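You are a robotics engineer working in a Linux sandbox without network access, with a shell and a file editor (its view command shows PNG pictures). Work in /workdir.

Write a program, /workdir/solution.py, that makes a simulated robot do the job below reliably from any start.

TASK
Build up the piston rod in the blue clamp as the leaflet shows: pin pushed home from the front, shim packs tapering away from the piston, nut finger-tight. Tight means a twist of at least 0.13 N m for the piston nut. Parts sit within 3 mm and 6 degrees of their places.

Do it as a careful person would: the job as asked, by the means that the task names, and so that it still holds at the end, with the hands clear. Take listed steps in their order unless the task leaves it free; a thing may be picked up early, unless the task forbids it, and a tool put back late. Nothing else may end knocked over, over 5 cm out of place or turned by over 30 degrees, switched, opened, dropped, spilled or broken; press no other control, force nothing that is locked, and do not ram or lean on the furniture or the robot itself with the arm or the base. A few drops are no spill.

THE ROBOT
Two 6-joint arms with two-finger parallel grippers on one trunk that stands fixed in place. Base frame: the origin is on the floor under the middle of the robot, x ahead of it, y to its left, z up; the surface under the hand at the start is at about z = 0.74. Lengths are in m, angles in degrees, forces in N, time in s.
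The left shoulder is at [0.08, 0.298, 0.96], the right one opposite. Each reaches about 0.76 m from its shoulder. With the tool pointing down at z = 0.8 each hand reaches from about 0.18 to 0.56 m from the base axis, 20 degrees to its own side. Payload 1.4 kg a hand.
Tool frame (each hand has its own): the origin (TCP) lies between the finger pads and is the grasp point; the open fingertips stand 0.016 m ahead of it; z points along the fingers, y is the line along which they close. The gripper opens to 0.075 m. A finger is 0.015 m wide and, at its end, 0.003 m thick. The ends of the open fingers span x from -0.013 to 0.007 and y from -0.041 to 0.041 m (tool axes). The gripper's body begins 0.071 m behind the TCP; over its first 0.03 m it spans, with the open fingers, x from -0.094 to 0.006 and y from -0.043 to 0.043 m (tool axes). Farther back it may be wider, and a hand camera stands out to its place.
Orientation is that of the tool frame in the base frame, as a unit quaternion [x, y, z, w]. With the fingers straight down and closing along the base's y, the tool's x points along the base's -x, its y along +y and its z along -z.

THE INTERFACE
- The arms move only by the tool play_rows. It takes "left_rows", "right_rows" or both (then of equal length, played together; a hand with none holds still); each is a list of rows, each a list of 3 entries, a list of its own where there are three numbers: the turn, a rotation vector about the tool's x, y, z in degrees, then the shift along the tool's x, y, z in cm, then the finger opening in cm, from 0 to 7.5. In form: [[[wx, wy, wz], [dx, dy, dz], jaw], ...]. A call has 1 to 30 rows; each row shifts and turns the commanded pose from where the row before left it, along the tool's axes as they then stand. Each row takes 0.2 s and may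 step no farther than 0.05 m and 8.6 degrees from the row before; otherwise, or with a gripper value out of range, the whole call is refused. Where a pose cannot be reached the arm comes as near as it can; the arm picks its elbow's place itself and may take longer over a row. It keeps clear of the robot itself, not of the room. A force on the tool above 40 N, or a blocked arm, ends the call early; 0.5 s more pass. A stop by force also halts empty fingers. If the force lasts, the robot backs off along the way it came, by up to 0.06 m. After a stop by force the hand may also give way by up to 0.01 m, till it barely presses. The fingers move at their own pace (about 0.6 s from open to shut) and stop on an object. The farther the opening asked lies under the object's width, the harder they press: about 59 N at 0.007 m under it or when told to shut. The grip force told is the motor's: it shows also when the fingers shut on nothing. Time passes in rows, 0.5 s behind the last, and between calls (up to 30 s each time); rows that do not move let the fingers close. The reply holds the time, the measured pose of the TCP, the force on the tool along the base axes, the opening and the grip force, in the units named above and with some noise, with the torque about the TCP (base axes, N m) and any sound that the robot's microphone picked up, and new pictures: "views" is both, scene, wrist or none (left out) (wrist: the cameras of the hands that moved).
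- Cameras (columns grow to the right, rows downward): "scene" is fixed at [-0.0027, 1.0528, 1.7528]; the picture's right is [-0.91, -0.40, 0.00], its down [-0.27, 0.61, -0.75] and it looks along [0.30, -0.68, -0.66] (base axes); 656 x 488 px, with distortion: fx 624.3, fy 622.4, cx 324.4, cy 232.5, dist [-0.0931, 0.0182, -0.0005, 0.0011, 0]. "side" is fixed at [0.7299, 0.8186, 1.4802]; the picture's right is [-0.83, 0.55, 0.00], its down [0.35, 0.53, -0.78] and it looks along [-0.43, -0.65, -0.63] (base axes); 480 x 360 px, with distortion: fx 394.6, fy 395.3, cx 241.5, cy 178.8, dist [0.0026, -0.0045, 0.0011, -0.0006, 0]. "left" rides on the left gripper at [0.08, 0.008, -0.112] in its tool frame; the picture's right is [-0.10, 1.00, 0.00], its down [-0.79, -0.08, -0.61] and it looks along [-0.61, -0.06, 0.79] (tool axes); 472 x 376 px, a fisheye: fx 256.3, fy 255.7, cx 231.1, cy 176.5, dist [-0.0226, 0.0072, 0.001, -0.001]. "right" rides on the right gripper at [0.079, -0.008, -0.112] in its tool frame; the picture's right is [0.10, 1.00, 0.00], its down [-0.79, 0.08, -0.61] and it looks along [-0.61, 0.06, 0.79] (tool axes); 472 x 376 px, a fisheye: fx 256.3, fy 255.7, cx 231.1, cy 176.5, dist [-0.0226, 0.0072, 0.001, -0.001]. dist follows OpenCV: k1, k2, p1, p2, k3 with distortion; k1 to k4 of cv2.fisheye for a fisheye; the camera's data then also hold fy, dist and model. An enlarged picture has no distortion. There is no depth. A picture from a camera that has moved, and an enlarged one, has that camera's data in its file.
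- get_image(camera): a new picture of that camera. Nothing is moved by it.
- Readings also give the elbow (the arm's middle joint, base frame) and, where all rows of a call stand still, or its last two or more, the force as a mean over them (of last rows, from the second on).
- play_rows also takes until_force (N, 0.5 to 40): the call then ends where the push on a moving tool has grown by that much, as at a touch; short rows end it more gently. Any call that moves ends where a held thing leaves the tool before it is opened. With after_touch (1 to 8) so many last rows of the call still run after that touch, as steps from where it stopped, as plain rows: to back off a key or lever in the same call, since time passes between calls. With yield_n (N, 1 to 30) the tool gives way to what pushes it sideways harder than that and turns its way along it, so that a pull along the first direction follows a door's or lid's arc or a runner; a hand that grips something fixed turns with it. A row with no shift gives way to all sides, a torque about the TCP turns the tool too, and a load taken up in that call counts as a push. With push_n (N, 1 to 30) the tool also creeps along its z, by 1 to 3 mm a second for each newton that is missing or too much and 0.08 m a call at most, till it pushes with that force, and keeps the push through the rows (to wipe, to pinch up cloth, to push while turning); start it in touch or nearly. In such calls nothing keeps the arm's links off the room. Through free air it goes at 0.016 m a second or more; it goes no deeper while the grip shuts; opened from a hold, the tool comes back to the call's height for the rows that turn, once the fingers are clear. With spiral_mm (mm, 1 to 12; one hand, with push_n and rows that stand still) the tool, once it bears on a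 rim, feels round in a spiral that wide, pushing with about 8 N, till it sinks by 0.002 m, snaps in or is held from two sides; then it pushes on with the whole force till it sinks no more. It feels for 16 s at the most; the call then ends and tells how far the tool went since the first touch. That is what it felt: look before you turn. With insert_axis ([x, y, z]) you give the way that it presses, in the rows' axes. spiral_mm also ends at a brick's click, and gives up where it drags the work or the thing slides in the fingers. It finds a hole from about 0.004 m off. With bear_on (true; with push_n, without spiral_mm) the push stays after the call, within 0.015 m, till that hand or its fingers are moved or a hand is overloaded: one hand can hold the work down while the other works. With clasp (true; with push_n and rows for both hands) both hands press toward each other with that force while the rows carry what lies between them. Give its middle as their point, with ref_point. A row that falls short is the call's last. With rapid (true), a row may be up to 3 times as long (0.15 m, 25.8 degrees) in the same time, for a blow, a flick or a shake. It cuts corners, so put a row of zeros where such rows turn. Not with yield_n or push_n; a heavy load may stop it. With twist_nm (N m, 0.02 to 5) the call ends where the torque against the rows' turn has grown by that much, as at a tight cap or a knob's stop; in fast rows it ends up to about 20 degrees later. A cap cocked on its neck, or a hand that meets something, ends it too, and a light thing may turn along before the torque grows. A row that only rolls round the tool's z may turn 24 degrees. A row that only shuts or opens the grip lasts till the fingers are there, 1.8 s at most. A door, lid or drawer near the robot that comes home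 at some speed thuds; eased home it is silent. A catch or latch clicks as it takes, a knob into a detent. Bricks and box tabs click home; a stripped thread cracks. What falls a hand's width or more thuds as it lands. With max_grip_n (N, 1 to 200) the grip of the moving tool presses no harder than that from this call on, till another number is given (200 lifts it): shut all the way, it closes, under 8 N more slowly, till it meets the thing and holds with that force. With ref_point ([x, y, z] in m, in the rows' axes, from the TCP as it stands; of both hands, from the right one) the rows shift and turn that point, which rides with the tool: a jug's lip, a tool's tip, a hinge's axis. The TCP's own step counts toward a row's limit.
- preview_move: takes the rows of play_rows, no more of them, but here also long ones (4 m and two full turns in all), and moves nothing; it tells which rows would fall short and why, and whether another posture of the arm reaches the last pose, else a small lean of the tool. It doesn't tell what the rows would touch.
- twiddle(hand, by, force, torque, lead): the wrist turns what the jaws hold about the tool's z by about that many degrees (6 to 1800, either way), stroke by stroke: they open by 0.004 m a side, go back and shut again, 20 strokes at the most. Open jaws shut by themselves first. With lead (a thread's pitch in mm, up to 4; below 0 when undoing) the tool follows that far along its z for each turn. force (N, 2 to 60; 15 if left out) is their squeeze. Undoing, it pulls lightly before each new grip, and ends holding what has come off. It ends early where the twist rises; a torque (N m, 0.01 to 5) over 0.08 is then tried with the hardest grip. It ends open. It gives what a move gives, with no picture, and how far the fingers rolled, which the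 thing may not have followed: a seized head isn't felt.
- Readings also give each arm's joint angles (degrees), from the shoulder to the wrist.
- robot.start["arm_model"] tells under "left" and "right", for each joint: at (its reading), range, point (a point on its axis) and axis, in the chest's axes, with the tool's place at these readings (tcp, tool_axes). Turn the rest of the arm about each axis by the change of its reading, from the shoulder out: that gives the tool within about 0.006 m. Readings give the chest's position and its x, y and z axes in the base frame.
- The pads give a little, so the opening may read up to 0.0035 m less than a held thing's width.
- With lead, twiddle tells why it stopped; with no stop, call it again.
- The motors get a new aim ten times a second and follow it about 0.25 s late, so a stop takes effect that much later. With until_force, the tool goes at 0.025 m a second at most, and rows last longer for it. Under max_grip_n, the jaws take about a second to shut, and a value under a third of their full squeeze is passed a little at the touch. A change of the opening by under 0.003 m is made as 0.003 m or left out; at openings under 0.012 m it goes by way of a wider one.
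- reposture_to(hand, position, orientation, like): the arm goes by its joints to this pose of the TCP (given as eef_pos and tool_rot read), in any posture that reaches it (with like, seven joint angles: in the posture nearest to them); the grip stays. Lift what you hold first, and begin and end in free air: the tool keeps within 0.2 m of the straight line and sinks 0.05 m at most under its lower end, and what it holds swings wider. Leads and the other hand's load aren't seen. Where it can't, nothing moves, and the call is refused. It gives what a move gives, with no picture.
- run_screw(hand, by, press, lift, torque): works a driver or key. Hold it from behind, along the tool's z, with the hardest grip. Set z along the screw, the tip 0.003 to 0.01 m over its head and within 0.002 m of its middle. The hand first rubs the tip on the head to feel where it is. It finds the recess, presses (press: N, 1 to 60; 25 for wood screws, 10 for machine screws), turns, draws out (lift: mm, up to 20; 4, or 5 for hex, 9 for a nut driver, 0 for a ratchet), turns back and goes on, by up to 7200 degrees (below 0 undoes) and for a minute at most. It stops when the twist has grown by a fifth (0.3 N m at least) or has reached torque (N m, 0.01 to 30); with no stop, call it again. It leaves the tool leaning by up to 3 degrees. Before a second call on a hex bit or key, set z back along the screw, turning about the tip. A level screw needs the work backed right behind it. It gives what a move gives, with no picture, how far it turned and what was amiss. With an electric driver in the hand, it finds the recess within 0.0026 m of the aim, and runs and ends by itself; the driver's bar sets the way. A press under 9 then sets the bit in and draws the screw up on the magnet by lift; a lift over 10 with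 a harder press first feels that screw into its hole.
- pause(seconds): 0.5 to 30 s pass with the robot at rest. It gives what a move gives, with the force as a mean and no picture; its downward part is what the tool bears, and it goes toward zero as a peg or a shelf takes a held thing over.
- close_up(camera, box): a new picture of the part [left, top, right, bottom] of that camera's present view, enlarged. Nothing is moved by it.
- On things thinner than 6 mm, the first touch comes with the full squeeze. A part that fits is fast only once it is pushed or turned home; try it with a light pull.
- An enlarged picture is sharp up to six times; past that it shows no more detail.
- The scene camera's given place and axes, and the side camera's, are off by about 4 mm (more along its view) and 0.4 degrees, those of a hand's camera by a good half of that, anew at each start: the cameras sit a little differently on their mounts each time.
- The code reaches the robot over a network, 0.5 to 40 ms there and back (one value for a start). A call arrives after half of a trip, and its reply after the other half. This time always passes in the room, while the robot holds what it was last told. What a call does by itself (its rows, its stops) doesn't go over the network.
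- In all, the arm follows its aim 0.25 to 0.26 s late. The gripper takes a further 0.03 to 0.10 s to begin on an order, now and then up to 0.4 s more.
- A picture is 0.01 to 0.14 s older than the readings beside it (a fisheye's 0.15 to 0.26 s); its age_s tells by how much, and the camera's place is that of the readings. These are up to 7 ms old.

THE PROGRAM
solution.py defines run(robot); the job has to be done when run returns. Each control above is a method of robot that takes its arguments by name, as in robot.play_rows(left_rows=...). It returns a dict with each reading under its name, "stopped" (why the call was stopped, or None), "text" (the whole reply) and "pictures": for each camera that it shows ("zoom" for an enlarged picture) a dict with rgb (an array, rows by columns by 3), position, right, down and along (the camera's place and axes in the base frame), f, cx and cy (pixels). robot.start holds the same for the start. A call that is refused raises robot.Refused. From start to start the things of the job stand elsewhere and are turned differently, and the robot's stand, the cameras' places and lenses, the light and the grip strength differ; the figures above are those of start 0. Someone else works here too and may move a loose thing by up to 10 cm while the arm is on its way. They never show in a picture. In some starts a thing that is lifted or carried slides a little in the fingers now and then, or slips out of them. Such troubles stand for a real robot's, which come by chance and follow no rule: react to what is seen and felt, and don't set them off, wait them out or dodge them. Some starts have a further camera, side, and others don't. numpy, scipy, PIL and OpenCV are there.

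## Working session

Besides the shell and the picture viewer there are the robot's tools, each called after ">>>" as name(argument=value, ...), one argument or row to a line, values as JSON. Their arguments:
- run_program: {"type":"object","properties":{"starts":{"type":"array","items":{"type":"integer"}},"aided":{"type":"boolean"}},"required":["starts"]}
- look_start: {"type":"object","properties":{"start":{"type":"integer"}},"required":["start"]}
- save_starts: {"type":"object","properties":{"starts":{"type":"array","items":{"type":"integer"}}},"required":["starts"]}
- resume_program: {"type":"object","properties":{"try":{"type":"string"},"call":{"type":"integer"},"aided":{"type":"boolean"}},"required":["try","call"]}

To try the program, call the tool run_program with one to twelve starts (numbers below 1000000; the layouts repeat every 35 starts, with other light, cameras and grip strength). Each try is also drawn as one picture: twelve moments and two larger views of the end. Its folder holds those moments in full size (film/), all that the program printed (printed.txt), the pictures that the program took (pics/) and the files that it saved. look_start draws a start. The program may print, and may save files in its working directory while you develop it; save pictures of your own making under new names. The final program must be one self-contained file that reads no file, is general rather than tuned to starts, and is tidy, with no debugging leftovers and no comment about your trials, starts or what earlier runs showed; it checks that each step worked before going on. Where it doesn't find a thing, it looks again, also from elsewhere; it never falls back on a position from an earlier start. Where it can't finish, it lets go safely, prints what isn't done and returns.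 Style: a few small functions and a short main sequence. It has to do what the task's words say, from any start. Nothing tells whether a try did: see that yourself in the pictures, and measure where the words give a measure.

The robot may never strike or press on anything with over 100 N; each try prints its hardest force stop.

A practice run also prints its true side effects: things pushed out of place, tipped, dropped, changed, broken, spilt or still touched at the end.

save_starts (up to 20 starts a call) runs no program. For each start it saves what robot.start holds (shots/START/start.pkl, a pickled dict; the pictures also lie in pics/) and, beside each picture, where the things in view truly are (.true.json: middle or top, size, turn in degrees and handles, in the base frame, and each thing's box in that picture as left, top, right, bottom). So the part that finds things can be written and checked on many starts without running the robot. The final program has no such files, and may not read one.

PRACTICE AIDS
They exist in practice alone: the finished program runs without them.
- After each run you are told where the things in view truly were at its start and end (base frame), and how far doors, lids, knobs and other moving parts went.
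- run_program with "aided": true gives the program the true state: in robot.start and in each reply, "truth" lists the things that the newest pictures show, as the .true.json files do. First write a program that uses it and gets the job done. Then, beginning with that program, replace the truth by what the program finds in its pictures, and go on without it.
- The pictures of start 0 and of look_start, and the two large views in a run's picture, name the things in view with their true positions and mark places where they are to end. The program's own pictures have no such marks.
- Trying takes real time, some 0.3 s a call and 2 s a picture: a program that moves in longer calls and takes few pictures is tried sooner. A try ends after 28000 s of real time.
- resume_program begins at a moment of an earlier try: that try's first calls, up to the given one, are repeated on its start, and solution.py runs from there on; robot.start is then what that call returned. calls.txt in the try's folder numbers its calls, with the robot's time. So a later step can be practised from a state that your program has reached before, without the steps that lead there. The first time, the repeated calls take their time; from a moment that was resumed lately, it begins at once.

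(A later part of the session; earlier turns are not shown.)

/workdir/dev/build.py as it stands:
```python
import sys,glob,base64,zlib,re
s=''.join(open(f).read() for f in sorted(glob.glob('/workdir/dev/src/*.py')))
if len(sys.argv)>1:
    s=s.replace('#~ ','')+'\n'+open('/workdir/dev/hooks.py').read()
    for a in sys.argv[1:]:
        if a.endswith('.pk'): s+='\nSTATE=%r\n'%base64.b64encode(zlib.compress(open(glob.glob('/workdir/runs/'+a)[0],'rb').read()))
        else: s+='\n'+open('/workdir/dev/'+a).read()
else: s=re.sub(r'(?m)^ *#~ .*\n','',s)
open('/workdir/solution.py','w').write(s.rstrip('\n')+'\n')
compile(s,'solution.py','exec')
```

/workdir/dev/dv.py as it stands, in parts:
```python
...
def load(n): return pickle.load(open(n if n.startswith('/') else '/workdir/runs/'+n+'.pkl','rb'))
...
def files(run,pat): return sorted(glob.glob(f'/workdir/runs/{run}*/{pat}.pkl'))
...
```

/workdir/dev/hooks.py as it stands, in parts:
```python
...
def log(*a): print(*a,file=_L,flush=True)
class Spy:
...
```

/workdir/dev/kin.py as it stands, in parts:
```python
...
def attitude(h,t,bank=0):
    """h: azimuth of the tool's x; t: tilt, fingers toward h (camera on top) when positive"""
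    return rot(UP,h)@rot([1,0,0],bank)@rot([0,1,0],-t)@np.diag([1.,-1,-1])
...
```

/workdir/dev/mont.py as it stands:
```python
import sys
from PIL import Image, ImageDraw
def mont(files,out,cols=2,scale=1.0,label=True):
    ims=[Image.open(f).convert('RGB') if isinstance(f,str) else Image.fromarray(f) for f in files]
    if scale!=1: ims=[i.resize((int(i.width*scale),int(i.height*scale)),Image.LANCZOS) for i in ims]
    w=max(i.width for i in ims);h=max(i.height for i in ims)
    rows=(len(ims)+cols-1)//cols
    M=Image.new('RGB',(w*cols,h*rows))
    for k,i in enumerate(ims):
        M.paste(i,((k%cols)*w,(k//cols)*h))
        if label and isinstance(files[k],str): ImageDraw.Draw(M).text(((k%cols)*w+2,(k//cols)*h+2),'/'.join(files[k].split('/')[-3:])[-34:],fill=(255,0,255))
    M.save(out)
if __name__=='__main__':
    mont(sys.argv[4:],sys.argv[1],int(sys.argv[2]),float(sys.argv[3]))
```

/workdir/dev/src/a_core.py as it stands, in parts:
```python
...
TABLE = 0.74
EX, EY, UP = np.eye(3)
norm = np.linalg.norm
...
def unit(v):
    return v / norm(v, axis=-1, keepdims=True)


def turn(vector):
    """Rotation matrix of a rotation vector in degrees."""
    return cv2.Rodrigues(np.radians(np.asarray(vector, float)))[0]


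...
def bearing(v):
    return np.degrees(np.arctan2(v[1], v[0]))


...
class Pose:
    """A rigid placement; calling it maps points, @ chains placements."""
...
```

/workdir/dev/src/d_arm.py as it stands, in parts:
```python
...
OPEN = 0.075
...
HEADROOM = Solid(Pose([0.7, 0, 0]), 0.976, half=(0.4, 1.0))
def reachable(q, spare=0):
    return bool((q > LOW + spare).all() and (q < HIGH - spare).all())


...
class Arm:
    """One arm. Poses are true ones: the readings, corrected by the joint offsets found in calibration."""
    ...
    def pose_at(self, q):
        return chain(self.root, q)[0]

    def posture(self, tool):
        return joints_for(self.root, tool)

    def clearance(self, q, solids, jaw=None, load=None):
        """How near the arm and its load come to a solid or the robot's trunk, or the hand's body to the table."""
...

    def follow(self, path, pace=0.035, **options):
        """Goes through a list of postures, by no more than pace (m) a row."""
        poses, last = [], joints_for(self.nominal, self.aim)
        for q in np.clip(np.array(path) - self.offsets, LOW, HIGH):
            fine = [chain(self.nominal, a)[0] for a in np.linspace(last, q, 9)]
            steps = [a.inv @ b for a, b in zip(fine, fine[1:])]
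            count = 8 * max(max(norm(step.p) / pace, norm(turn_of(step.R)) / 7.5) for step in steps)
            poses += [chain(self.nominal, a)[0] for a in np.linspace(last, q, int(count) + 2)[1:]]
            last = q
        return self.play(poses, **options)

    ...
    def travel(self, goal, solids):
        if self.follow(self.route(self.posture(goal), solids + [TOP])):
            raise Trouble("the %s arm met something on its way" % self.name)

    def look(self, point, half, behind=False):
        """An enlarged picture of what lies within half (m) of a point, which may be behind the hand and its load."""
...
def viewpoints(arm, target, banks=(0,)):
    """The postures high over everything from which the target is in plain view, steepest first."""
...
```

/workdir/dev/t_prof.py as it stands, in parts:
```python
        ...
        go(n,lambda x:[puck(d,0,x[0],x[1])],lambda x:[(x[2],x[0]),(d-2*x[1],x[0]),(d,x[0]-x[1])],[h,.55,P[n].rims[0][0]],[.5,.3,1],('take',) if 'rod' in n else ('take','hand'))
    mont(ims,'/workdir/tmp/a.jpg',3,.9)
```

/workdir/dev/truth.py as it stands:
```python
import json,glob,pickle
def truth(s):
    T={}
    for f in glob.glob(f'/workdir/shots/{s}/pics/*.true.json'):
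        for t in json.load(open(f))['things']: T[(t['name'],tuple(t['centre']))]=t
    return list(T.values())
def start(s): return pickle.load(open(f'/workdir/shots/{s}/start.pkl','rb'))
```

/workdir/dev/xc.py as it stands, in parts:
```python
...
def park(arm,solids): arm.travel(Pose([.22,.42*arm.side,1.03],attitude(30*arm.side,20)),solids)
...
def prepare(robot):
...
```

```bash
cd /workdir; cat > dev/tm.py <<'E'
import sys,glob,os,time
for r in sys.argv[1:]:
  for d in glob.glob(f'/workdir/runs/{r}*'):
    T={int(l.split()[0]):float(l.split()[1]) for l in open(d+'/calls.txt') if l.split() and l.split()[0].isdigit()}
    F=sorted((os.path.getmtime(f),os.path.basename(f)) for f in glob.glob(d+'/[0-9]*.pkl'))
    if not F:continue
    print(d[14:],'built',time.strftime('%H:%M:%S',time.gmtime(os.path.getmtime(d+'/solution.py'))),'first',time.strftime('%H:%M:%S',time.gmtime(F[0][0])),'last',time.strftime('%H:%M:%S',time.gmtime(F[-1][0])),'end',time.strftime('%H:%M:%S',time.gmtime(os.path.getmtime(d+'/film'))) if os.path.exists(d+'/film') else '')
    k=max(1,len(F)//4)
    for a,b in zip(F[::k],F[k::k]):
        i,j=int(a[1].split('_')[0]),int(b[1].split('_')[0])
        if i in T and j in T:print('   ',a[1][:-4],'->',j,'calls',j-i,'pics',k,'robot %.0f real %.0f'%(T[j]-T[i],b[0]-a[0]))
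E
python3 dev/tm.py 010 013 016 017 018 019 022 023 024 025 027; nproc; ls -l --time-style=full-iso runs/026_start0 | awk '{print $7,$9}'
```

```text
010_start0 built 19:16:49 first 19:16:56 last 19:22:59 end 
    004_tips -> 58 calls 54 pics 18 robot 57 real 75
    058_tile -> 129 calls 71 pics 18 robot 74 real 90
    129_top-out_spring8_hi -> 197 calls 68 pics 18 robot 72 real 90
    197_pin2 -> 284 calls 87 pics 18 robot 82 real 102
013_start0 built 19:36:12 first 19:36:19 last 19:39:19 end 
    004_tips -> 21 calls 17 pics 6 robot 20 real 28
    021_clamp -> 39 calls 18 pics 6 robot 23 real 33
    039_clamp -> 58 calls 19 pics 6 robot 27 real 38
    058_rod -> 100 calls 42 pics 6 robot 39 real 71
016_start0 built 20:10:38 first 20:10:44 last 20:12:18 end 
    110_pin -> 124 calls 14 pics 2 robot 16 real 26
    124_pinhand -> 133 calls 9 pics 2 robot 6 real 12
    133_pinhand -> 148 calls 15 pics 2 robot 12 real 20
    148_pinhand -> 169 calls 21 pics 2 robot 23 real 36
017_start0 built 20:14:01 first 20:15:34 last 20:23:36 end 
    172_bumpwasher_take -> 234 calls 62 pics 8 robot 65 real 125
    234_bumprubber_take -> 298 calls 64 pics 8 robot 68 real 111
    298_endcover_hand -> 345 calls 47 pics 8 robot 47 real 86
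    345_sealhead_tip -> 397 calls 52 pics 8 robot 48 real 115
018_start0 built 20:36:11 first 20:43:50 last 21:03:16 end 
    419_sealkeeper_take -> 576 calls 157 pics 15 robot 149 real 406
    576_springcollar_take -> 694 calls 118 pics 15 robot 121 real 236
    694_smallblueshi_hand -> 783 calls 89 pics 15 robot 92 real 240
    783_piston_tip -> 885 calls 102 pics 15 robot 103 real 281
019_start0 built 21:38:18 first 21:59:25 last 22:01:54 end 
    855_mediumsilver_take -> 877 calls 22 pics 2 robot 21 real 46
    877_mediumsilver_hand -> 887 calls 10 pics 2 robot 7 real 19
    887_mediumsilver_hand -> 898 calls 11 pics 2 robot 9 real 62
    898_mediumsilver_seat -> 908 calls 10 pics 2 robot 14 real 22
022_start0 built 22:35:58 first 22:36:14 last 22:36:55 end 
    903_smallsilvershims -> 906 calls 3 pics 1 robot 2 real 4
    906_smallsilvershims -> 912 calls 6 pics 1 robot 12 real 17
    912_smallblackwasher -> 915 calls 3 pics 1 robot 2 real 4
    915_smallblackwasher -> 920 calls 5 pics 1 robot 7 real 11
    920_nut -> 923 calls 3 pics 1 robot 2 real 4
023_start0 built 22:39:23 first 22:39:41 last 22:45:14 end 
    903_smallsilvers_take -> 935 calls 32 pics 4 robot 29 real 82
    935_smallsilvers_hand -> 964 calls 29 pics 4 robot 32 real 118
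    964_smallblackwa_take -> 984 calls 20 pics 4 robot 18 real 51
024_start0 built 22:47:29 first 22:54:36 last 23:01:21 end 
    1016_nut_hand -> 1018 calls 2 pics 1 robot 1 real 5
    1018_nut_tip -> 1023 calls 5 pics 1 robot 4 real 12
    1023_nut_hand -> 1025 calls 2 pics 1 robot 1 real 4
    1025_nut_tip -> 1033 calls 8 pics 1 robot 6 real 100
    1033_nut_on -> 1040 calls 7 pics 1 robot 7 real 173
    1040_nut_on -> 1047 calls 7 pics 1 robot 4 real 110
025_start0 built 23:06:03 first 23:09:45 last 00:01:24 end 
    1038_nut_on -> 1071 calls 33 pics 1 robot 61 real 797
    1071_nut_on -> 1112 calls 41 pics 1 robot 66 real 816
    1112_nut_on -> 1150 calls 38 pics 1 robot 65 real 1118
    1150_nut_on -> 1166 calls 16 pics 1 robot 23 real 368
027_start0 built 02:07:08 first 03:00:00 last 03:13:55 end 03:18:01
    1249_nut_on -> 1278 calls 29 pics 2 robot 31 real 178
    1278_nut_on -> 1305 calls 27 pics 2 robot 30 real 187
    1305_nut_on -> 1329 calls 24 pics 2 robot 28 real 178
    1329_nut_on -> 1353 calls 24 pics 2 robot 28 real 170
2
 
00:00:00.000000000 calls.txt
00:00:00.000000000 film.png
01:23:54.087832470 log.txt
00:08:30.032430346 printed.txt
00:08:29.609224245 solution.py
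01:23:54.087090193 verbose.txt
```

```bash
cd /workdir/dev
python3 - <<'E'
from dv import *
from truth import *
class R: pass
r=R();r.start=start(0);L,Rr=Arm(r,'left',1),Arm(r,'right',-1)
for roll in (0,20,40,60,90,120):
  out=[]
  for lean in (45,50,55,60,65,70,75):
    best=None
    for z in (.744,.748,.752,.758,.764):
      for d in np.arange(.82,.6,-.005):
        Rm=attitude(0,lean)@turn(UP*roll);t=Pose(np.array([.06+d,.3,z])-Rm@[.002,0,.016],Rm);q=L.posture(t)
        if reachable(q,2.5) and norm(L.pose_at(q).p-t.p)<1e-3:
            if L.clearance(q,[],.001)>.004:best=(round(d,3),z)
            break
      if best:break
    out.append('%d:%s'%(lean,best and '%.3f@%.3f'%best))
  print(roll,*out)
def vp(arm,target,banks=(0,)):
    ray, outward = unit(np.array([-0.28, 0, 0.96])), bearing(target - arm.root)
    for lean, aside, bank, height in itertools.product(range(-15, 46, 10), (0, 20, -20, 45, -45, 70, -70,95,-95), banks, (1.13, 1.08)):
        R = attitude(outward + aside, lean, bank)
        tool = Pose(target + R @ ray * (height - target[2]) / (R @ ray)[2] - R @ arm.mount.p, R)
        q = arm.posture(tool)
        if reachable(q, 4) and tool.p[0] > 0.2 and tool.p[1] * arm.side > -0.1 and arm.clearance(q, [HEADROOM], OPEN) > 0.02:
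            return lean,aside,height,tool.p.round(2)
for arm,ys in ((L,(.52,.3,.08)),(Rr,(-.1,-.32))):
    for y in ys:print(y,[vp(arm,np.array([x,y,TABLE])) for x in (.3,.33,.5,.68)])
P=np.array([t['centre'] for s in range(35) for t in truth(s)]);N=np.array([t['name'] for s in range(35) for t in truth(s)])
for n in set(N):print(n,P[N==n].min(0)[:2],P[N==n].max(0)[:2])
E
```

```text
0 45:0.675@0.744 50:0.695@0.744 55:0.710@0.752 60:0.725@0.764 65:None 70:None 75:None
20 45:0.675@0.744 50:0.695@0.744 55:0.710@0.752 60:None 65:None 70:None 75:None
40 45:0.680@0.744 50:0.700@0.744 55:0.715@0.744 60:0.730@0.758 65:None 70:None 75:None
60 45:0.690@0.744 50:0.705@0.744 55:0.720@0.744 60:0.730@0.744 65:0.740@0.752 70:0.750@0.764 75:None
90 45:0.705@0.744 50:0.720@0.744 55:0.730@0.744 60:0.740@0.744 65:0.745@0.748 70:0.755@0.758 75:0.755@0.764
120 45:None 50:None 55:None 60:None 65:None 70:None 75:None
0.52 [(15, 0, 1.13, array([0.21, 0.43, 1.04])), (15, 0, 1.13, array([0.23, 0.43, 1.04])), (15, 0, 1.13, array([0.39, 0.45, 1.04])), (25, 0, 1.13, array([0.47, 0.44, 1.06]))]
0.3 [(5, 0, 1.08, array([0.26, 0.29, 0.98])), (15, 0, 1.08, array([0.23, 0.29, 0.99])), (15, 0, 1.13, array([0.37, 0.29, 1.04])), (25, 0, 1.13, array([0.46, 0.29, 1.06]))]
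0.08 [(15, 0, 1.08, array([0.22, 0.14, 0.99])), (15, 0, 1.13, array([0.22, 0.16, 1.04])), (15, 0, 1.13, array([0.38, 0.13, 1.04])), (25, 0, 1.13, array([0.47, 0.15, 1.06]))]
-0.1 [(15, 0, 1.08, array([ 0.22, -0.16,  0.99])), (15, 0, 1.13, array([ 0.22, -0.17,  1.04])), (15, 0, 1.13, array([ 0.38, -0.15,  1.04])), (25, 0, 1.13, array([ 0.47, -0.16,  1.06]))]
-0.32 [(15, 0, 1.08, array([ 0.2 , -0.3 ,  0.99])), (15, 0, 1.08, array([ 0.23, -0.3 ,  0.99])), (15, 0, 1.13, array([ 0.37, -0.31,  1.04])), (25, 0, 1.13, array([ 0.46, -0.31,  1.06]))]
rod seal [ 0.196 -0.15 ] [0.614 0.517]
bump rubber [ 0.211 -0.094] [0.671 0.615]
top-out spring [ 0.223 -0.147] [0.747 0.487]
medium shim pack [ 0.227 -0.263] [ 0.512 -0.009]
eyed piston rod [0.401 0.19 ] [0.647 0.485]
small shim pack [ 0.385 -0.38 ] [ 0.621 -0.064]
clamp pin [0.392 0.091] [0.636 0.388]
seal head [ 0.207 -0.08 ] [0.695 0.566]
seal keeper [ 0.269 -0.334] [ 0.486 -0.079]
stop plate [ 0.323 -0.419] [ 0.535 -0.145]
spring collar [0.197 0.056] [0.785 0.564]
banded piston [0.216 0.108] [0.477 0.365]
bump washer [ 0.341 -0.314] [0.646 0.007]
end cover [ 0.243 -0.169] [0.688 0.561]
large shim pack [ 0.253 -0.405] [ 0.554 -0.074]
```

```bash
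cd /workdir/dev; python3 - <<'E'
from dv import *
ims=[]
for s in range(35):
    im=np.array(Image.open(f'/workdir/shots/{s}/pics/000_left.png').convert('RGB'))[::-1,::-1].copy();cv2.putText(im,str(s),(10,60),0,2,(255,0,255),4);ims.append(im)
mont(ims,'/workdir/tmp/a.jpg',7,.36)
E
```

```text
(no output)
```

View /workdir/tmp/a.jpg

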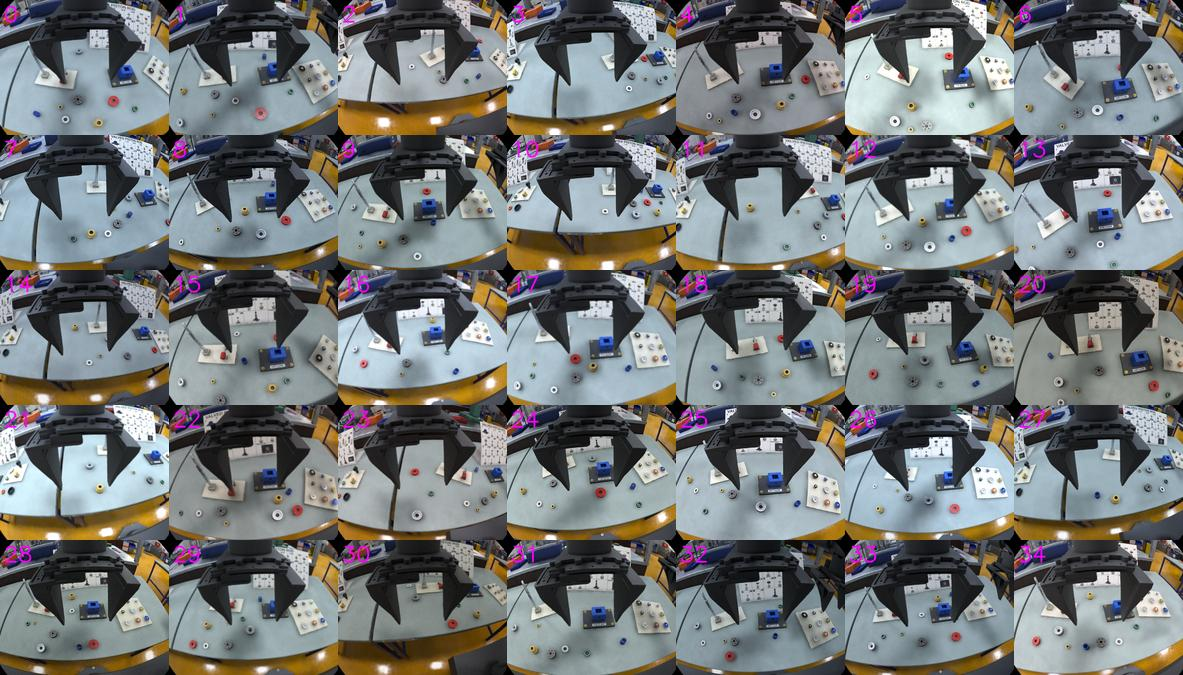

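```bash
cd /workdir/dev; cat > x10.py <<'E'
def run(robot):
    robot=Spy(robot);arms,clamp=prepare(robot)
    for arm,ys in zip(arms,((.52,.3,.08),(-.1,-.32))):
        for i,y in enumerate(ys):
            for x in (.31,.5,.68)[::1-2*(i%2)]:
                t=np.array([x,y,TABLE]);q=next(viewpoints(arm,t),None)
                if q is None:log('no view',x,y);continue
                arm.travel(arm.pose_at(q),high);TAG[0]='tile';v=arm.look(t,.16)
        park(arm,high)
    pickle.dump((clamp.p,clamp.R),open('clamp.pk','wb'))
E
sed -i 's/def follow(self, path, pace=0.035/def follow(self, path, pace=0.046/' src/d_arm.py
python3 build.py xc.py x10.py
```

```text
(no output)
```

>>> run_program(
  starts=[5,21,30,2,14,16,20],
)

```text
start 5: the program ran to its end; ended at 113 s after 116 calls; force stops 0; side effects: none; picture: runs/028_start5/film.png
truly, at the start (base frame, m): eyed piston rod middle [0.505, 0.316, 0.852], turned -113.0 degrees; clamp pin middle [0.467, 0.223, 0.772], turned -113.0 degrees; bump washer middle [0.53, -0.226, 0.763], turned -94.0 degrees; bump rubber middle [0.314, 0.185, 0.755], turned 88.0 degrees; end cover middle [0.568, 0.003, 0.746], turned 74.0 degrees; seal head middle [0.253, 0.248, 0.751], turned -97.0 degrees; rod seal middle [0.303, -0.057, 0.744], turned -81.0 degrees; seal keeper middle [0.382, -0.289, 0.763], turned -94.0 degrees; top-out spring middle [0.567, -0.073, 0.755], turned -144.0 degrees; spring collar middle [0.456, 0.442, 0.744], turned 69.0 degrees; stop plate middle [0.449, -0.365, 0.764], turned -94.0 degrees; small shim pack middle [0.525, -0.298, 0.763], turned -94.0 degrees; large shim pack middle [0.377, -0.361, 0.763], turned -94.0 degrees; banded piston middle [0.239, 0.132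, 0.747], turned -83.0 degrees; large shim pack middle [0.453, -0.293, 0.763], turned -94.0 degrees; medium shim pack middle [0.386, -0.217, 0.763], turned -94.0 degrees
truly, at the end (base frame, m): eyed piston rod middle [0.505, 0.316, 0.852], turned -113.0 degrees; clamp pin middle [0.467, 0.223, 0.772], turned -113.0 degrees; bump washer middle [0.53, -0.226, 0.763], turned -94.0 degrees; bump rubber middle [0.314, 0.185, 0.755], turned 88.0 degrees; end cover middle [0.568, 0.003, 0.746], turned 74.0 degrees; seal head middle [0.253, 0.248, 0.751], turned -97.0 degrees; rod seal middle [0.303, -0.057, 0.744], turned -81.0 degrees; seal keeper middle [0.382, -0.289, 0.763], turned -94.0 degrees; top-out spring middle [0.567, -0.073, 0.755], turned -144.0 degrees; spring collar middle [0.456, 0.442, 0.744], turned 69.0 degrees; stop plate middle [0.449, -0.365, 0.764], turned -94.0 degrees; small shim pack middle [0.525, -0.298, 0.763], turned -94.0 degrees; large shim pack middle [0.377, -0.361, 0.763], turned -94.0 degrees; banded piston middle [0.239, 0.132, 0.747], turned -83.0 degrees; large shim pack middle [0.453, -0.293, 0.763], turned -94.0 degrees; medium shim pack middle [0.386, -0.217, 0.763], turned -94.0 degrees

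start 21: the program ran to its end; ended at 108 s after 102 calls; force stops 0; side effects: none; picture: runs/028_start21/film.png
truly, at the start (base frame, m): eyed piston rod middle [0.647, 0.311, 0.852], turned -97.0 degrees; clamp pin middle [0.636, 0.212, 0.772], turned -97.0 degrees; bump washer middle [0.537, -0.196, 0.763], turned -70.0 degrees; bump rubber middle [0.375, 0.408, 0.755], turned 168.0 degrees; end cover middle [0.645, 0.078, 0.746], turned -124.0 degrees; seal head middle [0.516, 0.431, 0.751], turned -35.0 degrees; rod seal middle [0.346, 0.041, 0.744], turned 107.0 degrees; seal keeper middle [0.426, -0.312, 0.763], turned -70.0 degrees; top-out spring middle [0.493, 0.243, 0.755], turned 46.0 degrees; spring collar middle [0.545, 0.287, 0.744], turned -95.0 degrees; stop plate middle [0.518, -0.356, 0.764], turned -70.0 degrees; small shim pack middle [0.561, -0.264, 0.763], turned -70.0 degrees; large shim pack middle [0.45, -0.38, 0.763], turned -70.0 degrees; banded piston middle [0.374, 0.13, 0.747], turned 129.0 degrees; large shim pack middle [0.494, -0.288, 0.763], turned -70.0 degrees; medium shim pack middle [0.401, -0.245, 0.763], turned -70.0 degrees
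truly, at the end (base frame, m): eyed piston rod middle [0.647, 0.311, 0.852], turned -97.0 degrees; clamp pin middle [0.636, 0.212, 0.772], turned -97.0 degrees; bump washer middle [0.537, -0.196, 0.763], turned -70.0 degrees; bump rubber middle [0.375, 0.408, 0.755], turned 168.0 degrees; end cover middle [0.645, 0.078, 0.746], turned -124.0 degrees; seal head middle [0.516, 0.431, 0.751], turned -35.0 degrees; rod seal middle [0.346, 0.041, 0.744], turned 107.0 degrees; seal keeper middle [0.426, -0.312, 0.763], turned -70.0 degrees; top-out spring middle [0.493, 0.243, 0.755], turned 46.0 degrees; spring collar middle [0.545, 0.287, 0.744], turned -95.0 degrees; stop plate middle [0.518, -0.356, 0.764], turned -70.0 degrees; small shim pack middle [0.561, -0.264, 0.763], turned -70.0 degrees; large shim pack middle [0.45, -0.38, 0.763], turned -70.0 degrees; banded piston middle [0.374, 0.13, 0.747], turned 129.0 degrees; large shim pack middle [0.494, -0.288, 0.763], turned -70.0 degrees; medium shim pack middle [0.401, -0.245, 0.763], turned -70.0 degrees

start 30: the program ran to its end; ended at 118 s after 116 calls; force stops 0; side effects: none; picture: runs/028_start30/film.png
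truly, at the start (base frame, m): eyed piston rod middle [0.59, 0.45, 0.852], turned -90.0 degrees; clamp pin middle [0.591, 0.35, 0.772], turned -90.0 degrees; bump washer middle [0.566, -0.07, 0.763], turned -75.0 degrees; bump rubber middle [0.341, 0.206, 0.755], turned 55.0 degrees; end cover middle [0.317, 0.359, 0.746], turned 74.0 degrees; seal head middle [0.502, 0.509, 0.751], turned -178.0 degrees; rod seal middle [0.424, 0.286, 0.744], turned -125.0 degrees; seal keeper middle [0.446, -0.178, 0.763], turned -75.0 degrees; top-out spring middle [0.603, 0.233, 0.755], turned -40.0 degrees; spring collar middle [0.63, 0.542, 0.744], turned -144.0 degrees; stop plate middle [0.535, -0.228, 0.764], turned -75.0 degrees; small shim pack middle [0.585, -0.14, 0.763], turned -75.0 degrees; large shim pack middle [0.465, -0.247, 0.763], turned -75.0 degrees; banded piston middle [0.429, 0.347, 0.747], turned -117.0 degrees; large shim pack middle [0.516, -0.159, 0.763], turned -75.0 degrees; medium shim pack middle [0.427, -0.108, 0.763], turned -75.0 degrees
truly, at the end (base frame, m): eyed piston rod middle [0.59, 0.45, 0.852], turned -90.0 degrees; clamp pin middle [0.591, 0.35, 0.772], turned -90.0 degrees; bump washer middle [0.566, -0.07, 0.763], turned -75.0 degrees; bump rubber middle [0.341, 0.206, 0.755], turned 55.0 degrees; end cover middle [0.317, 0.359, 0.746], turned 74.0 degrees; seal head middle [0.502, 0.509, 0.751], turned -178.0 degrees; rod seal middle [0.424, 0.286, 0.744], turned -125.0 degrees; seal keeper middle [0.446, -0.178, 0.763], turned -75.0 degrees; top-out spring middle [0.603, 0.233, 0.755], turned -40.0 degrees; spring collar middle [0.63, 0.542, 0.744], turned -144.0 degrees; stop plate middle [0.535, -0.228, 0.764], turned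 -75.0 degrees; small shim pack middle [0.585, -0.14, 0.763], turned -75.0 degrees; large shim pack middle [0.465, -0.247, 0.763], turned -75.0 degrees; banded piston middle [0.429, 0.347, 0.747], turned -117.0 degrees; large shim pack middle [0.516, -0.159, 0.763], turned -75.0 degrees; medium shim pack middle [0.427, -0.108, 0.763], turned -75.0 degrees

start 2: the program ran to its end; ended at 108 s after 104 calls; force stops 0; side effects: none; picture: runs/028_start2/film.png
truly, at the start (base frame, m): eyed piston rod middle [0.518, 0.403, 0.852], turned -63.0 degrees; clamp pin middle [0.564, 0.315, 0.772], turned -63.0 degrees; bump washer middle [0.489, -0.062, 0.763], turned -59.0 degrees; bump rubber middle [0.43, 0.615, 0.755], turned -116.0 degrees; end cover middle [0.688, -0.028, 0.746], turned -53.0 degrees; seal head middle [0.695, 0.521, 0.751], turned -83.0 degrees; rod seal middle [0.354, 0.241, 0.744], turned 15.0 degrees; seal keeper middle [0.402, -0.197, 0.763], turned -59.0 degrees; top-out spring middle [0.368, 0.163, 0.755], turned -54.0 degrees; spring collar middle [0.464, 0.514, 0.744], turned 58.0 degrees; stop plate middle [0.5, -0.223, 0.764], turned -59.0 degrees; small shim pack middle [0.526, -0.124, 0.763], turned -59.0 degrees; large shim pack middle [0.438, -0.26, 0.763], turned -59.0 degrees; banded piston middle [0.374, 0.363, 0.747], turned -86.0 degrees; large shim pack middle [0.464, -0.161, 0.763], turned -59.0 degrees; medium shim pack middle [0.365, -0.135, 0.763], turned -59.0 degrees
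truly, at the end (base frame, m): eyed piston rod middle [0.518, 0.403, 0.852], turned -63.0 degrees; clamp pin middle [0.564, 0.315, 0.772], turned -63.0 degrees; bump washer middle [0.489, -0.062, 0.763], turned -59.0 degrees; bump rubber middle [0.43, 0.615, 0.755], turned -116.0 degrees; end cover middle [0.688, -0.028, 0.746], turned -53.0 degrees; seal head middle [0.695, 0.521, 0.751], turned -83.0 degrees; rod seal middle [0.354, 0.241, 0.744], turned 15.0 degrees; seal keeper middle [0.402, -0.197, 0.763], turned -59.0 degrees; top-out spring middle [0.368, 0.163, 0.755], turned -54.0 degrees; spring collar middle [0.464, 0.514, 0.744], turned 58.0 degrees; stop plate middle [0.5, -0.223, 0.764], turned -59.0 degrees; small shim pack middle [0.526, -0.124, 0.763], turned -59.0 degrees; large shim pack middle [0.438, -0.26, 0.763], turned -59.0 degrees; banded piston middle [0.374, 0.363, 0.747], turned -86.0 degrees; large shim pack middle [0.464, -0.161, 0.763], turned -59.0 degrees; medium shim pack middle [0.365, -0.135, 0.763], turned -59.0 degrees

start 14: the program ran to its end; ended at 112 s after 102 calls; force stops 0; side effects: none; picture: runs/028_start14/film.png
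truly, at the start (base frame, m): eyed piston rod middle [0.597, 0.36, 0.852], turned -87.0 degrees; clamp pin middle [0.604, 0.26, 0.772], turned -87.0 degrees; bump washer middle [0.539, -0.112, 0.763], turned -91.0 degrees; bump rubber middle [0.592, 0.492, 0.755], turned 75.0 degrees; end cover middle [0.392, -0.014, 0.746], turned 107.0 degrees; seal head middle [0.493, 0.304, 0.751], turned -70.0 degrees; rod seal middle [0.614, 0.173, 0.744], turned -71.0 degrees; seal keeper middle [0.393, -0.181, 0.763], turned -91.0 degrees; top-out spring middle [0.747, 0.213, 0.755], turned -134.0 degrees; spring collar middle [0.358, 0.428, 0.744], turned 91.0 degrees; stop plate middle [0.463, -0.254, 0.764], turned -91.0 degrees; small shim pack middle [0.537, -0.184, 0.763], turned -91.0 degrees; large shim pack middle [0.391, -0.253, 0.763], turned -91.0 degrees; banded piston middle [0.375, 0.219, 0.747], turned -90.0 degrees; large shim pack middle [0.465, -0.182, 0.763], turned -91.0 degrees; medium shim pack middle [0.395, -0.109, 0.763], turned -91.0 degrees
truly, at the end (base frame, m): eyed piston rod middle [0.597, 0.36, 0.852], turned -87.0 degrees; clamp pin middle [0.604, 0.26, 0.772], turned -87.0 degrees; bump washer middle [0.539, -0.112, 0.763], turned -91.0 degrees; bump rubber middle [0.592, 0.492, 0.755], turned 75.0 degrees; end cover middle [0.392, -0.014, 0.746], turned 107.0 degrees; seal head middle [0.493, 0.304, 0.751], turned -70.0 degrees; rod seal middle [0.614, 0.173, 0.744], turned -71.0 degrees; seal keeper middle [0.393, -0.181, 0.763], turned -91.0 degrees; top-out spring middle [0.747, 0.213, 0.755], turned -134.0 degrees; spring collar middle [0.358, 0.428, 0.744], turned 91.0 degrees; stop plate middle [0.463, -0.254, 0.764], turned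 -91.0 degrees; small shim pack middle [0.537, -0.184, 0.763], turned -91.0 degrees; large shim pack middle [0.391, -0.253, 0.763], turned -91.0 degrees; banded piston middle [0.375, 0.219, 0.747], turned -90.0 degrees; large shim pack middle [0.465, -0.182, 0.763], turned -91.0 degrees; medium shim pack middle [0.395, -0.109, 0.763], turned -91.0 degrees

start 16: the program ran to its end; ended at 108 s after 102 calls; force stops 0; side effects: none; picture: runs/028_start16/film.png
truly, at the start (base frame, m): eyed piston rod middle [0.544, 0.411, 0.852], turned -107.0 degrees; clamp pin middle [0.516, 0.314, 0.772], turned -107.0 degrees; bump washer middle [0.646, -0.168, 0.763], turned -111.0 degrees; bump rubber middle [0.671, 0.067, 0.755], turned 162.0 degrees; end cover middle [0.404, 0.473, 0.746], turned -151.0 degrees; seal head middle [0.499, 0.566, 0.751], turned -126.0 degrees; rod seal middle [0.423, 0.041, 0.744], turned 39.0 degrees; seal keeper middle [0.486, -0.185, 0.763], turned -111.0 degrees; top-out spring middle [0.317, 0.032, 0.755], turned 32.0 degrees; spring collar middle [0.785, 0.348, 0.744], turned -148.0 degrees; stop plate middle [0.528, -0.277, 0.764], turned -111.0 degrees; small shim pack middle [0.621, -0.235, 0.763], turned -111.0 degrees; large shim pack middle [0.461, -0.252, 0.763], turned -111.0 degrees; banded piston middle [0.394, 0.239, 0.747], turned -67.0 degrees; large shim pack middle [0.554, -0.21, 0.763], turned -111.0 degrees; medium shim pack middle [0.512, -0.117, 0.763], turned -111.0 degrees
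truly, at the end (base frame, m): eyed piston rod middle [0.544, 0.411, 0.852], turned -107.0 degrees; clamp pin middle [0.516, 0.314, 0.772], turned -107.0 degrees; bump washer middle [0.646, -0.168, 0.763], turned -111.0 degrees; bump rubber middle [0.671, 0.067, 0.755], turned 162.0 degrees; end cover middle [0.404, 0.473, 0.746], turned -151.0 degrees; seal head middle [0.499, 0.566, 0.751], turned -126.0 degrees; rod seal middle [0.423, 0.041, 0.744], turned 39.0 degrees; seal keeper middle [0.486, -0.185, 0.763], turned -111.0 degrees; top-out spring middle [0.317, 0.032, 0.755], turned 32.0 degrees; spring collar middle [0.785, 0.348, 0.744], turned -148.0 degrees; stop plate middle [0.528, -0.277, 0.764], turned -111.0 degrees; small shim pack middle [0.621, -0.235, 0.763], turned -111.0 degrees; large shim pack middle [0.461, -0.252, 0.763], turned -111.0 degrees; banded piston middle [0.394, 0.239, 0.747], turned -67.0 degrees; large shim pack middle [0.554, -0.21, 0.763], turned -111.0 degrees; medium shim pack middle [0.512, -0.117, 0.763], turned -111.0 degrees

start 20: the program ran to its end; ended at 116 s after 106 calls; force stops 0; side effects: none; picture: runs/028_start20/film.png
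truly, at the start (base frame, m): eyed piston rod middle [0.496, 0.377, 0.852], turned -86.0 degrees; clamp pin middle [0.504, 0.277, 0.772], turned -86.0 degrees; bump washer middle [0.472, -0.152, 0.763], turned -111.0 degrees; bump rubber middle [0.211, 0.304, 0.755], turned -61.0 degrees; end cover middle [0.258, 0.029, 0.746], turned -124.0 degrees; seal head middle [0.313, 0.406, 0.751], turned -157.0 degrees; rod seal middle [0.196, -0.036, 0.744], turned -142.0 degrees; seal keeper middle [0.312, -0.167, 0.763], turned -111.0 degrees; top-out spring middle [0.438, 0.471, 0.755], turned 80.0 degrees; spring collar middle [0.23, 0.398, 0.744], turned 53.0 degrees; stop plate middle [0.353, -0.26, 0.764], turned -111.0 degrees; small shim pack middle [0.446, -0.219, 0.763], turned -111.0 degrees; large shim pack middle [0.286, -0.234, 0.763], turned -111.0 degrees; banded piston middle [0.36, 0.246, 0.747], turned 127.0 degrees; large shim pack middle [0.379, -0.193, 0.763], turned -111.0 degrees; medium shim pack middle [0.337, -0.1, 0.763], turned -111.0 degrees
truly, at the end (base frame, m): eyed piston rod middle [0.496, 0.377, 0.852], turned -86.0 degrees; clamp pin middle [0.504, 0.277, 0.772], turned -86.0 degrees; bump washer middle [0.472, -0.152, 0.763], turned -111.0 degrees; bump rubber middle [0.211, 0.304, 0.755], turned -61.0 degrees; end cover middle [0.258, 0.029, 0.746], turned -124.0 degrees; seal head middle [0.313, 0.406, 0.751], turned -157.0 degrees; rod seal middle [0.196, -0.036, 0.744], turned -142.0 degrees; seal keeper middle [0.312, -0.167, 0.763], turned -111.0 degrees; top-out spring middle [0.438, 0.471, 0.755], turned 80.0 degrees; spring collar middle [0.23, 0.398, 0.744], turned 53.0 degrees; stop plate middle [0.353, -0.26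, 0.764], turned -111.0 degrees; small shim pack middle [0.446, -0.219, 0.763], turned -111.0 degrees; large shim pack middle [0.286, -0.234, 0.763], turned -111.0 degrees; banded piston middle [0.36, 0.246, 0.747], turned 127.0 degrees; large shim pack middle [0.379, -0.193, 0.763], turned -111.0 degrees; medium shim pack middle [0.337, -0.1, 0.763], turned -111.0 degrees
```

```bash
cd /workdir; for d in runs/028*; do echo $d; cat $d/log.txt | sed -e 's/  */ /g; s/array//g'| cut -c1-250; done; python3 dev/tm.py 028 | grep built
```

```text
runs/028_start14
rough [0.52 0.043 0.74 ]
clamp [0.5385 0.0326 0.74 ] [0. 0. 0.395] [(([ 1.16, 0.61, -0.14, 1.71, -1.82, -0.18]), ([0.0699, 0.3016, 0.9601])), (([-0. , 0.76, -0.98, -3.34, 0.24, 1.39]), ([ 0.0501, -0.3016, 0.9606]))]
cal worst [1.67 2.17 1.49 0.48 0.39 0.52]
runs/028_start16
rough [0.523 0.088 0.74 ]
clamp [0.5403 0.0817 0.74 ] [ 0. 0. -0.0999] [(([-0.32, 0.6 , -0.37, -1.59, 1.46, 1.63]), ([0.0605, 0.3008, 0.9623])), (([ 0.4 , 0.42, -0.11, -2.13, -1.37, 2.3 ]), ([ 0.0595, -0.3008, 0.9636]))]
cal worst [6.76 6.75 3.97 0.86 0.63 0.52]
runs/028_start2
rough [0.526 0.133 0.74 ]
clamp [0.5231 0.1387 0.74 ] [0. 0. 0.7366] [(([ 0.44, -0.12, 1.07, 3.22, 3.2 , -1.54]), ([0.0652, 0.2969, 0.9599])), (([ 0.06, 0.72, -0.31, 0.49, 0.39, -0.63]), ([ 0.0548, -0.2969, 0.9608]))]
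cal worst [1.24 1.55 3.01 0.48 0.64 0.53]
runs/028_start20
rough [0.373 0.079 0.74 ]
clamp [0.3828 0.0799 0.74 ] [0. 0. 0.0569] [(([ 0.22, 0.33, -0.05, -0.47, 1.71, -0.88]), ([0.0571, 0.2965, 0.9601])), (([-0.68, 0.38, 0.3 , 0.91, -0.87, 0.29]), ([ 0.0629, -0.2965, 0.9601]))]
cal worst [0.94 1.52 1.1 0.39 0.46 0.57]
runs/028_start21
rough [ 0.535 -0.02 0.74 ]
clamp [ 0.5435 -0.0167 0.74 ] [0. 0. 0.2236] [(([-0.34, 0.54, -0.37, -1.99, 3.09, 0.83]), ([0.0607, 0.2973, 0.9623])), (([ 0.46, 0.38, -0.89, -2.6 , -0.55, -3.95]), ([ 0.0593, -0.2973, 0.961 ]))]
cal worst [2.07 1.73 2.15 0.44 0.31 0.4 ]
runs/028_start30
rough [0.529 0.13 0.74 ]
clamp [0.5304 0.1283 0.74 ] [ 0. 0. -0.6188] [(([ 0.24, -0.29, 0.48, -0.27, -0.28, 2.98]), ([0.0554, 0.2985, 0.9611])), (([-1.48, 0.4 , 0.65, 2.26, 1.9 , 0.41]), ([ 0.0646, -0.2985, 0.9605]))]
cal worst [1.64 3.53 4.04 0.78 1.13 0.57]
runs/028_start5
rough [ 0.43 -0.02 0.74]
clamp [ 0.4299 -0.0187 0.74 ] [ 0. 0. -0.0726] [(([ 1.72, 0.62, 0.55, 2.88, -2.69, -0.29]), ([0.0685, 0.3013, 0.9601])), (([-0.08, -0.47, 0.11, -0.33, -1.02, 1.27]), ([ 0.0515, -0.3013, 0.959 ]))]
cal worst [2.63 3.8 1.73 0.72 0.55 0.34]
028_start14 built 03:24:39 first 03:24:45 last 03:26:41 end 03:26:51
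028_start5 built 03:24:39 first 03:24:44 last 03:26:51 end 03:26:59
028_start16 built 03:24:39 first 03:24:44 last 03:26:39 end 03:26:49
028_start21 built 03:25:04 first 03:25:11 last 03:27:03 end 03:27:14
028_start30 built 03:25:10 first 03:25:16 last 03:27:22 end 03:27:30
028_start2 built 03:24:39 first 03:24:45 last 03:26:44 end 03:26:53
028_start20 built 03:25:09 first 03:25:17 last 03:27:14 end 03:27:23
```

```bash
cd /workdir/dev
python3 - <<'E'
from dv import *
for s,o in ((5,'a'),(30,'b')):
    ims=[load(f)['pic']['rgb'][::-1,::-1] for f in files(f'028_start{s}/../028_start{s}'[:0]+'028','*_tile') if f'start{s}/' in f]
    mont([np.ascontiguousarray(i) for i in ims],f'/workdir/tmp/{o}.jpg',5,.5)
E
```

```text
(no output)
```

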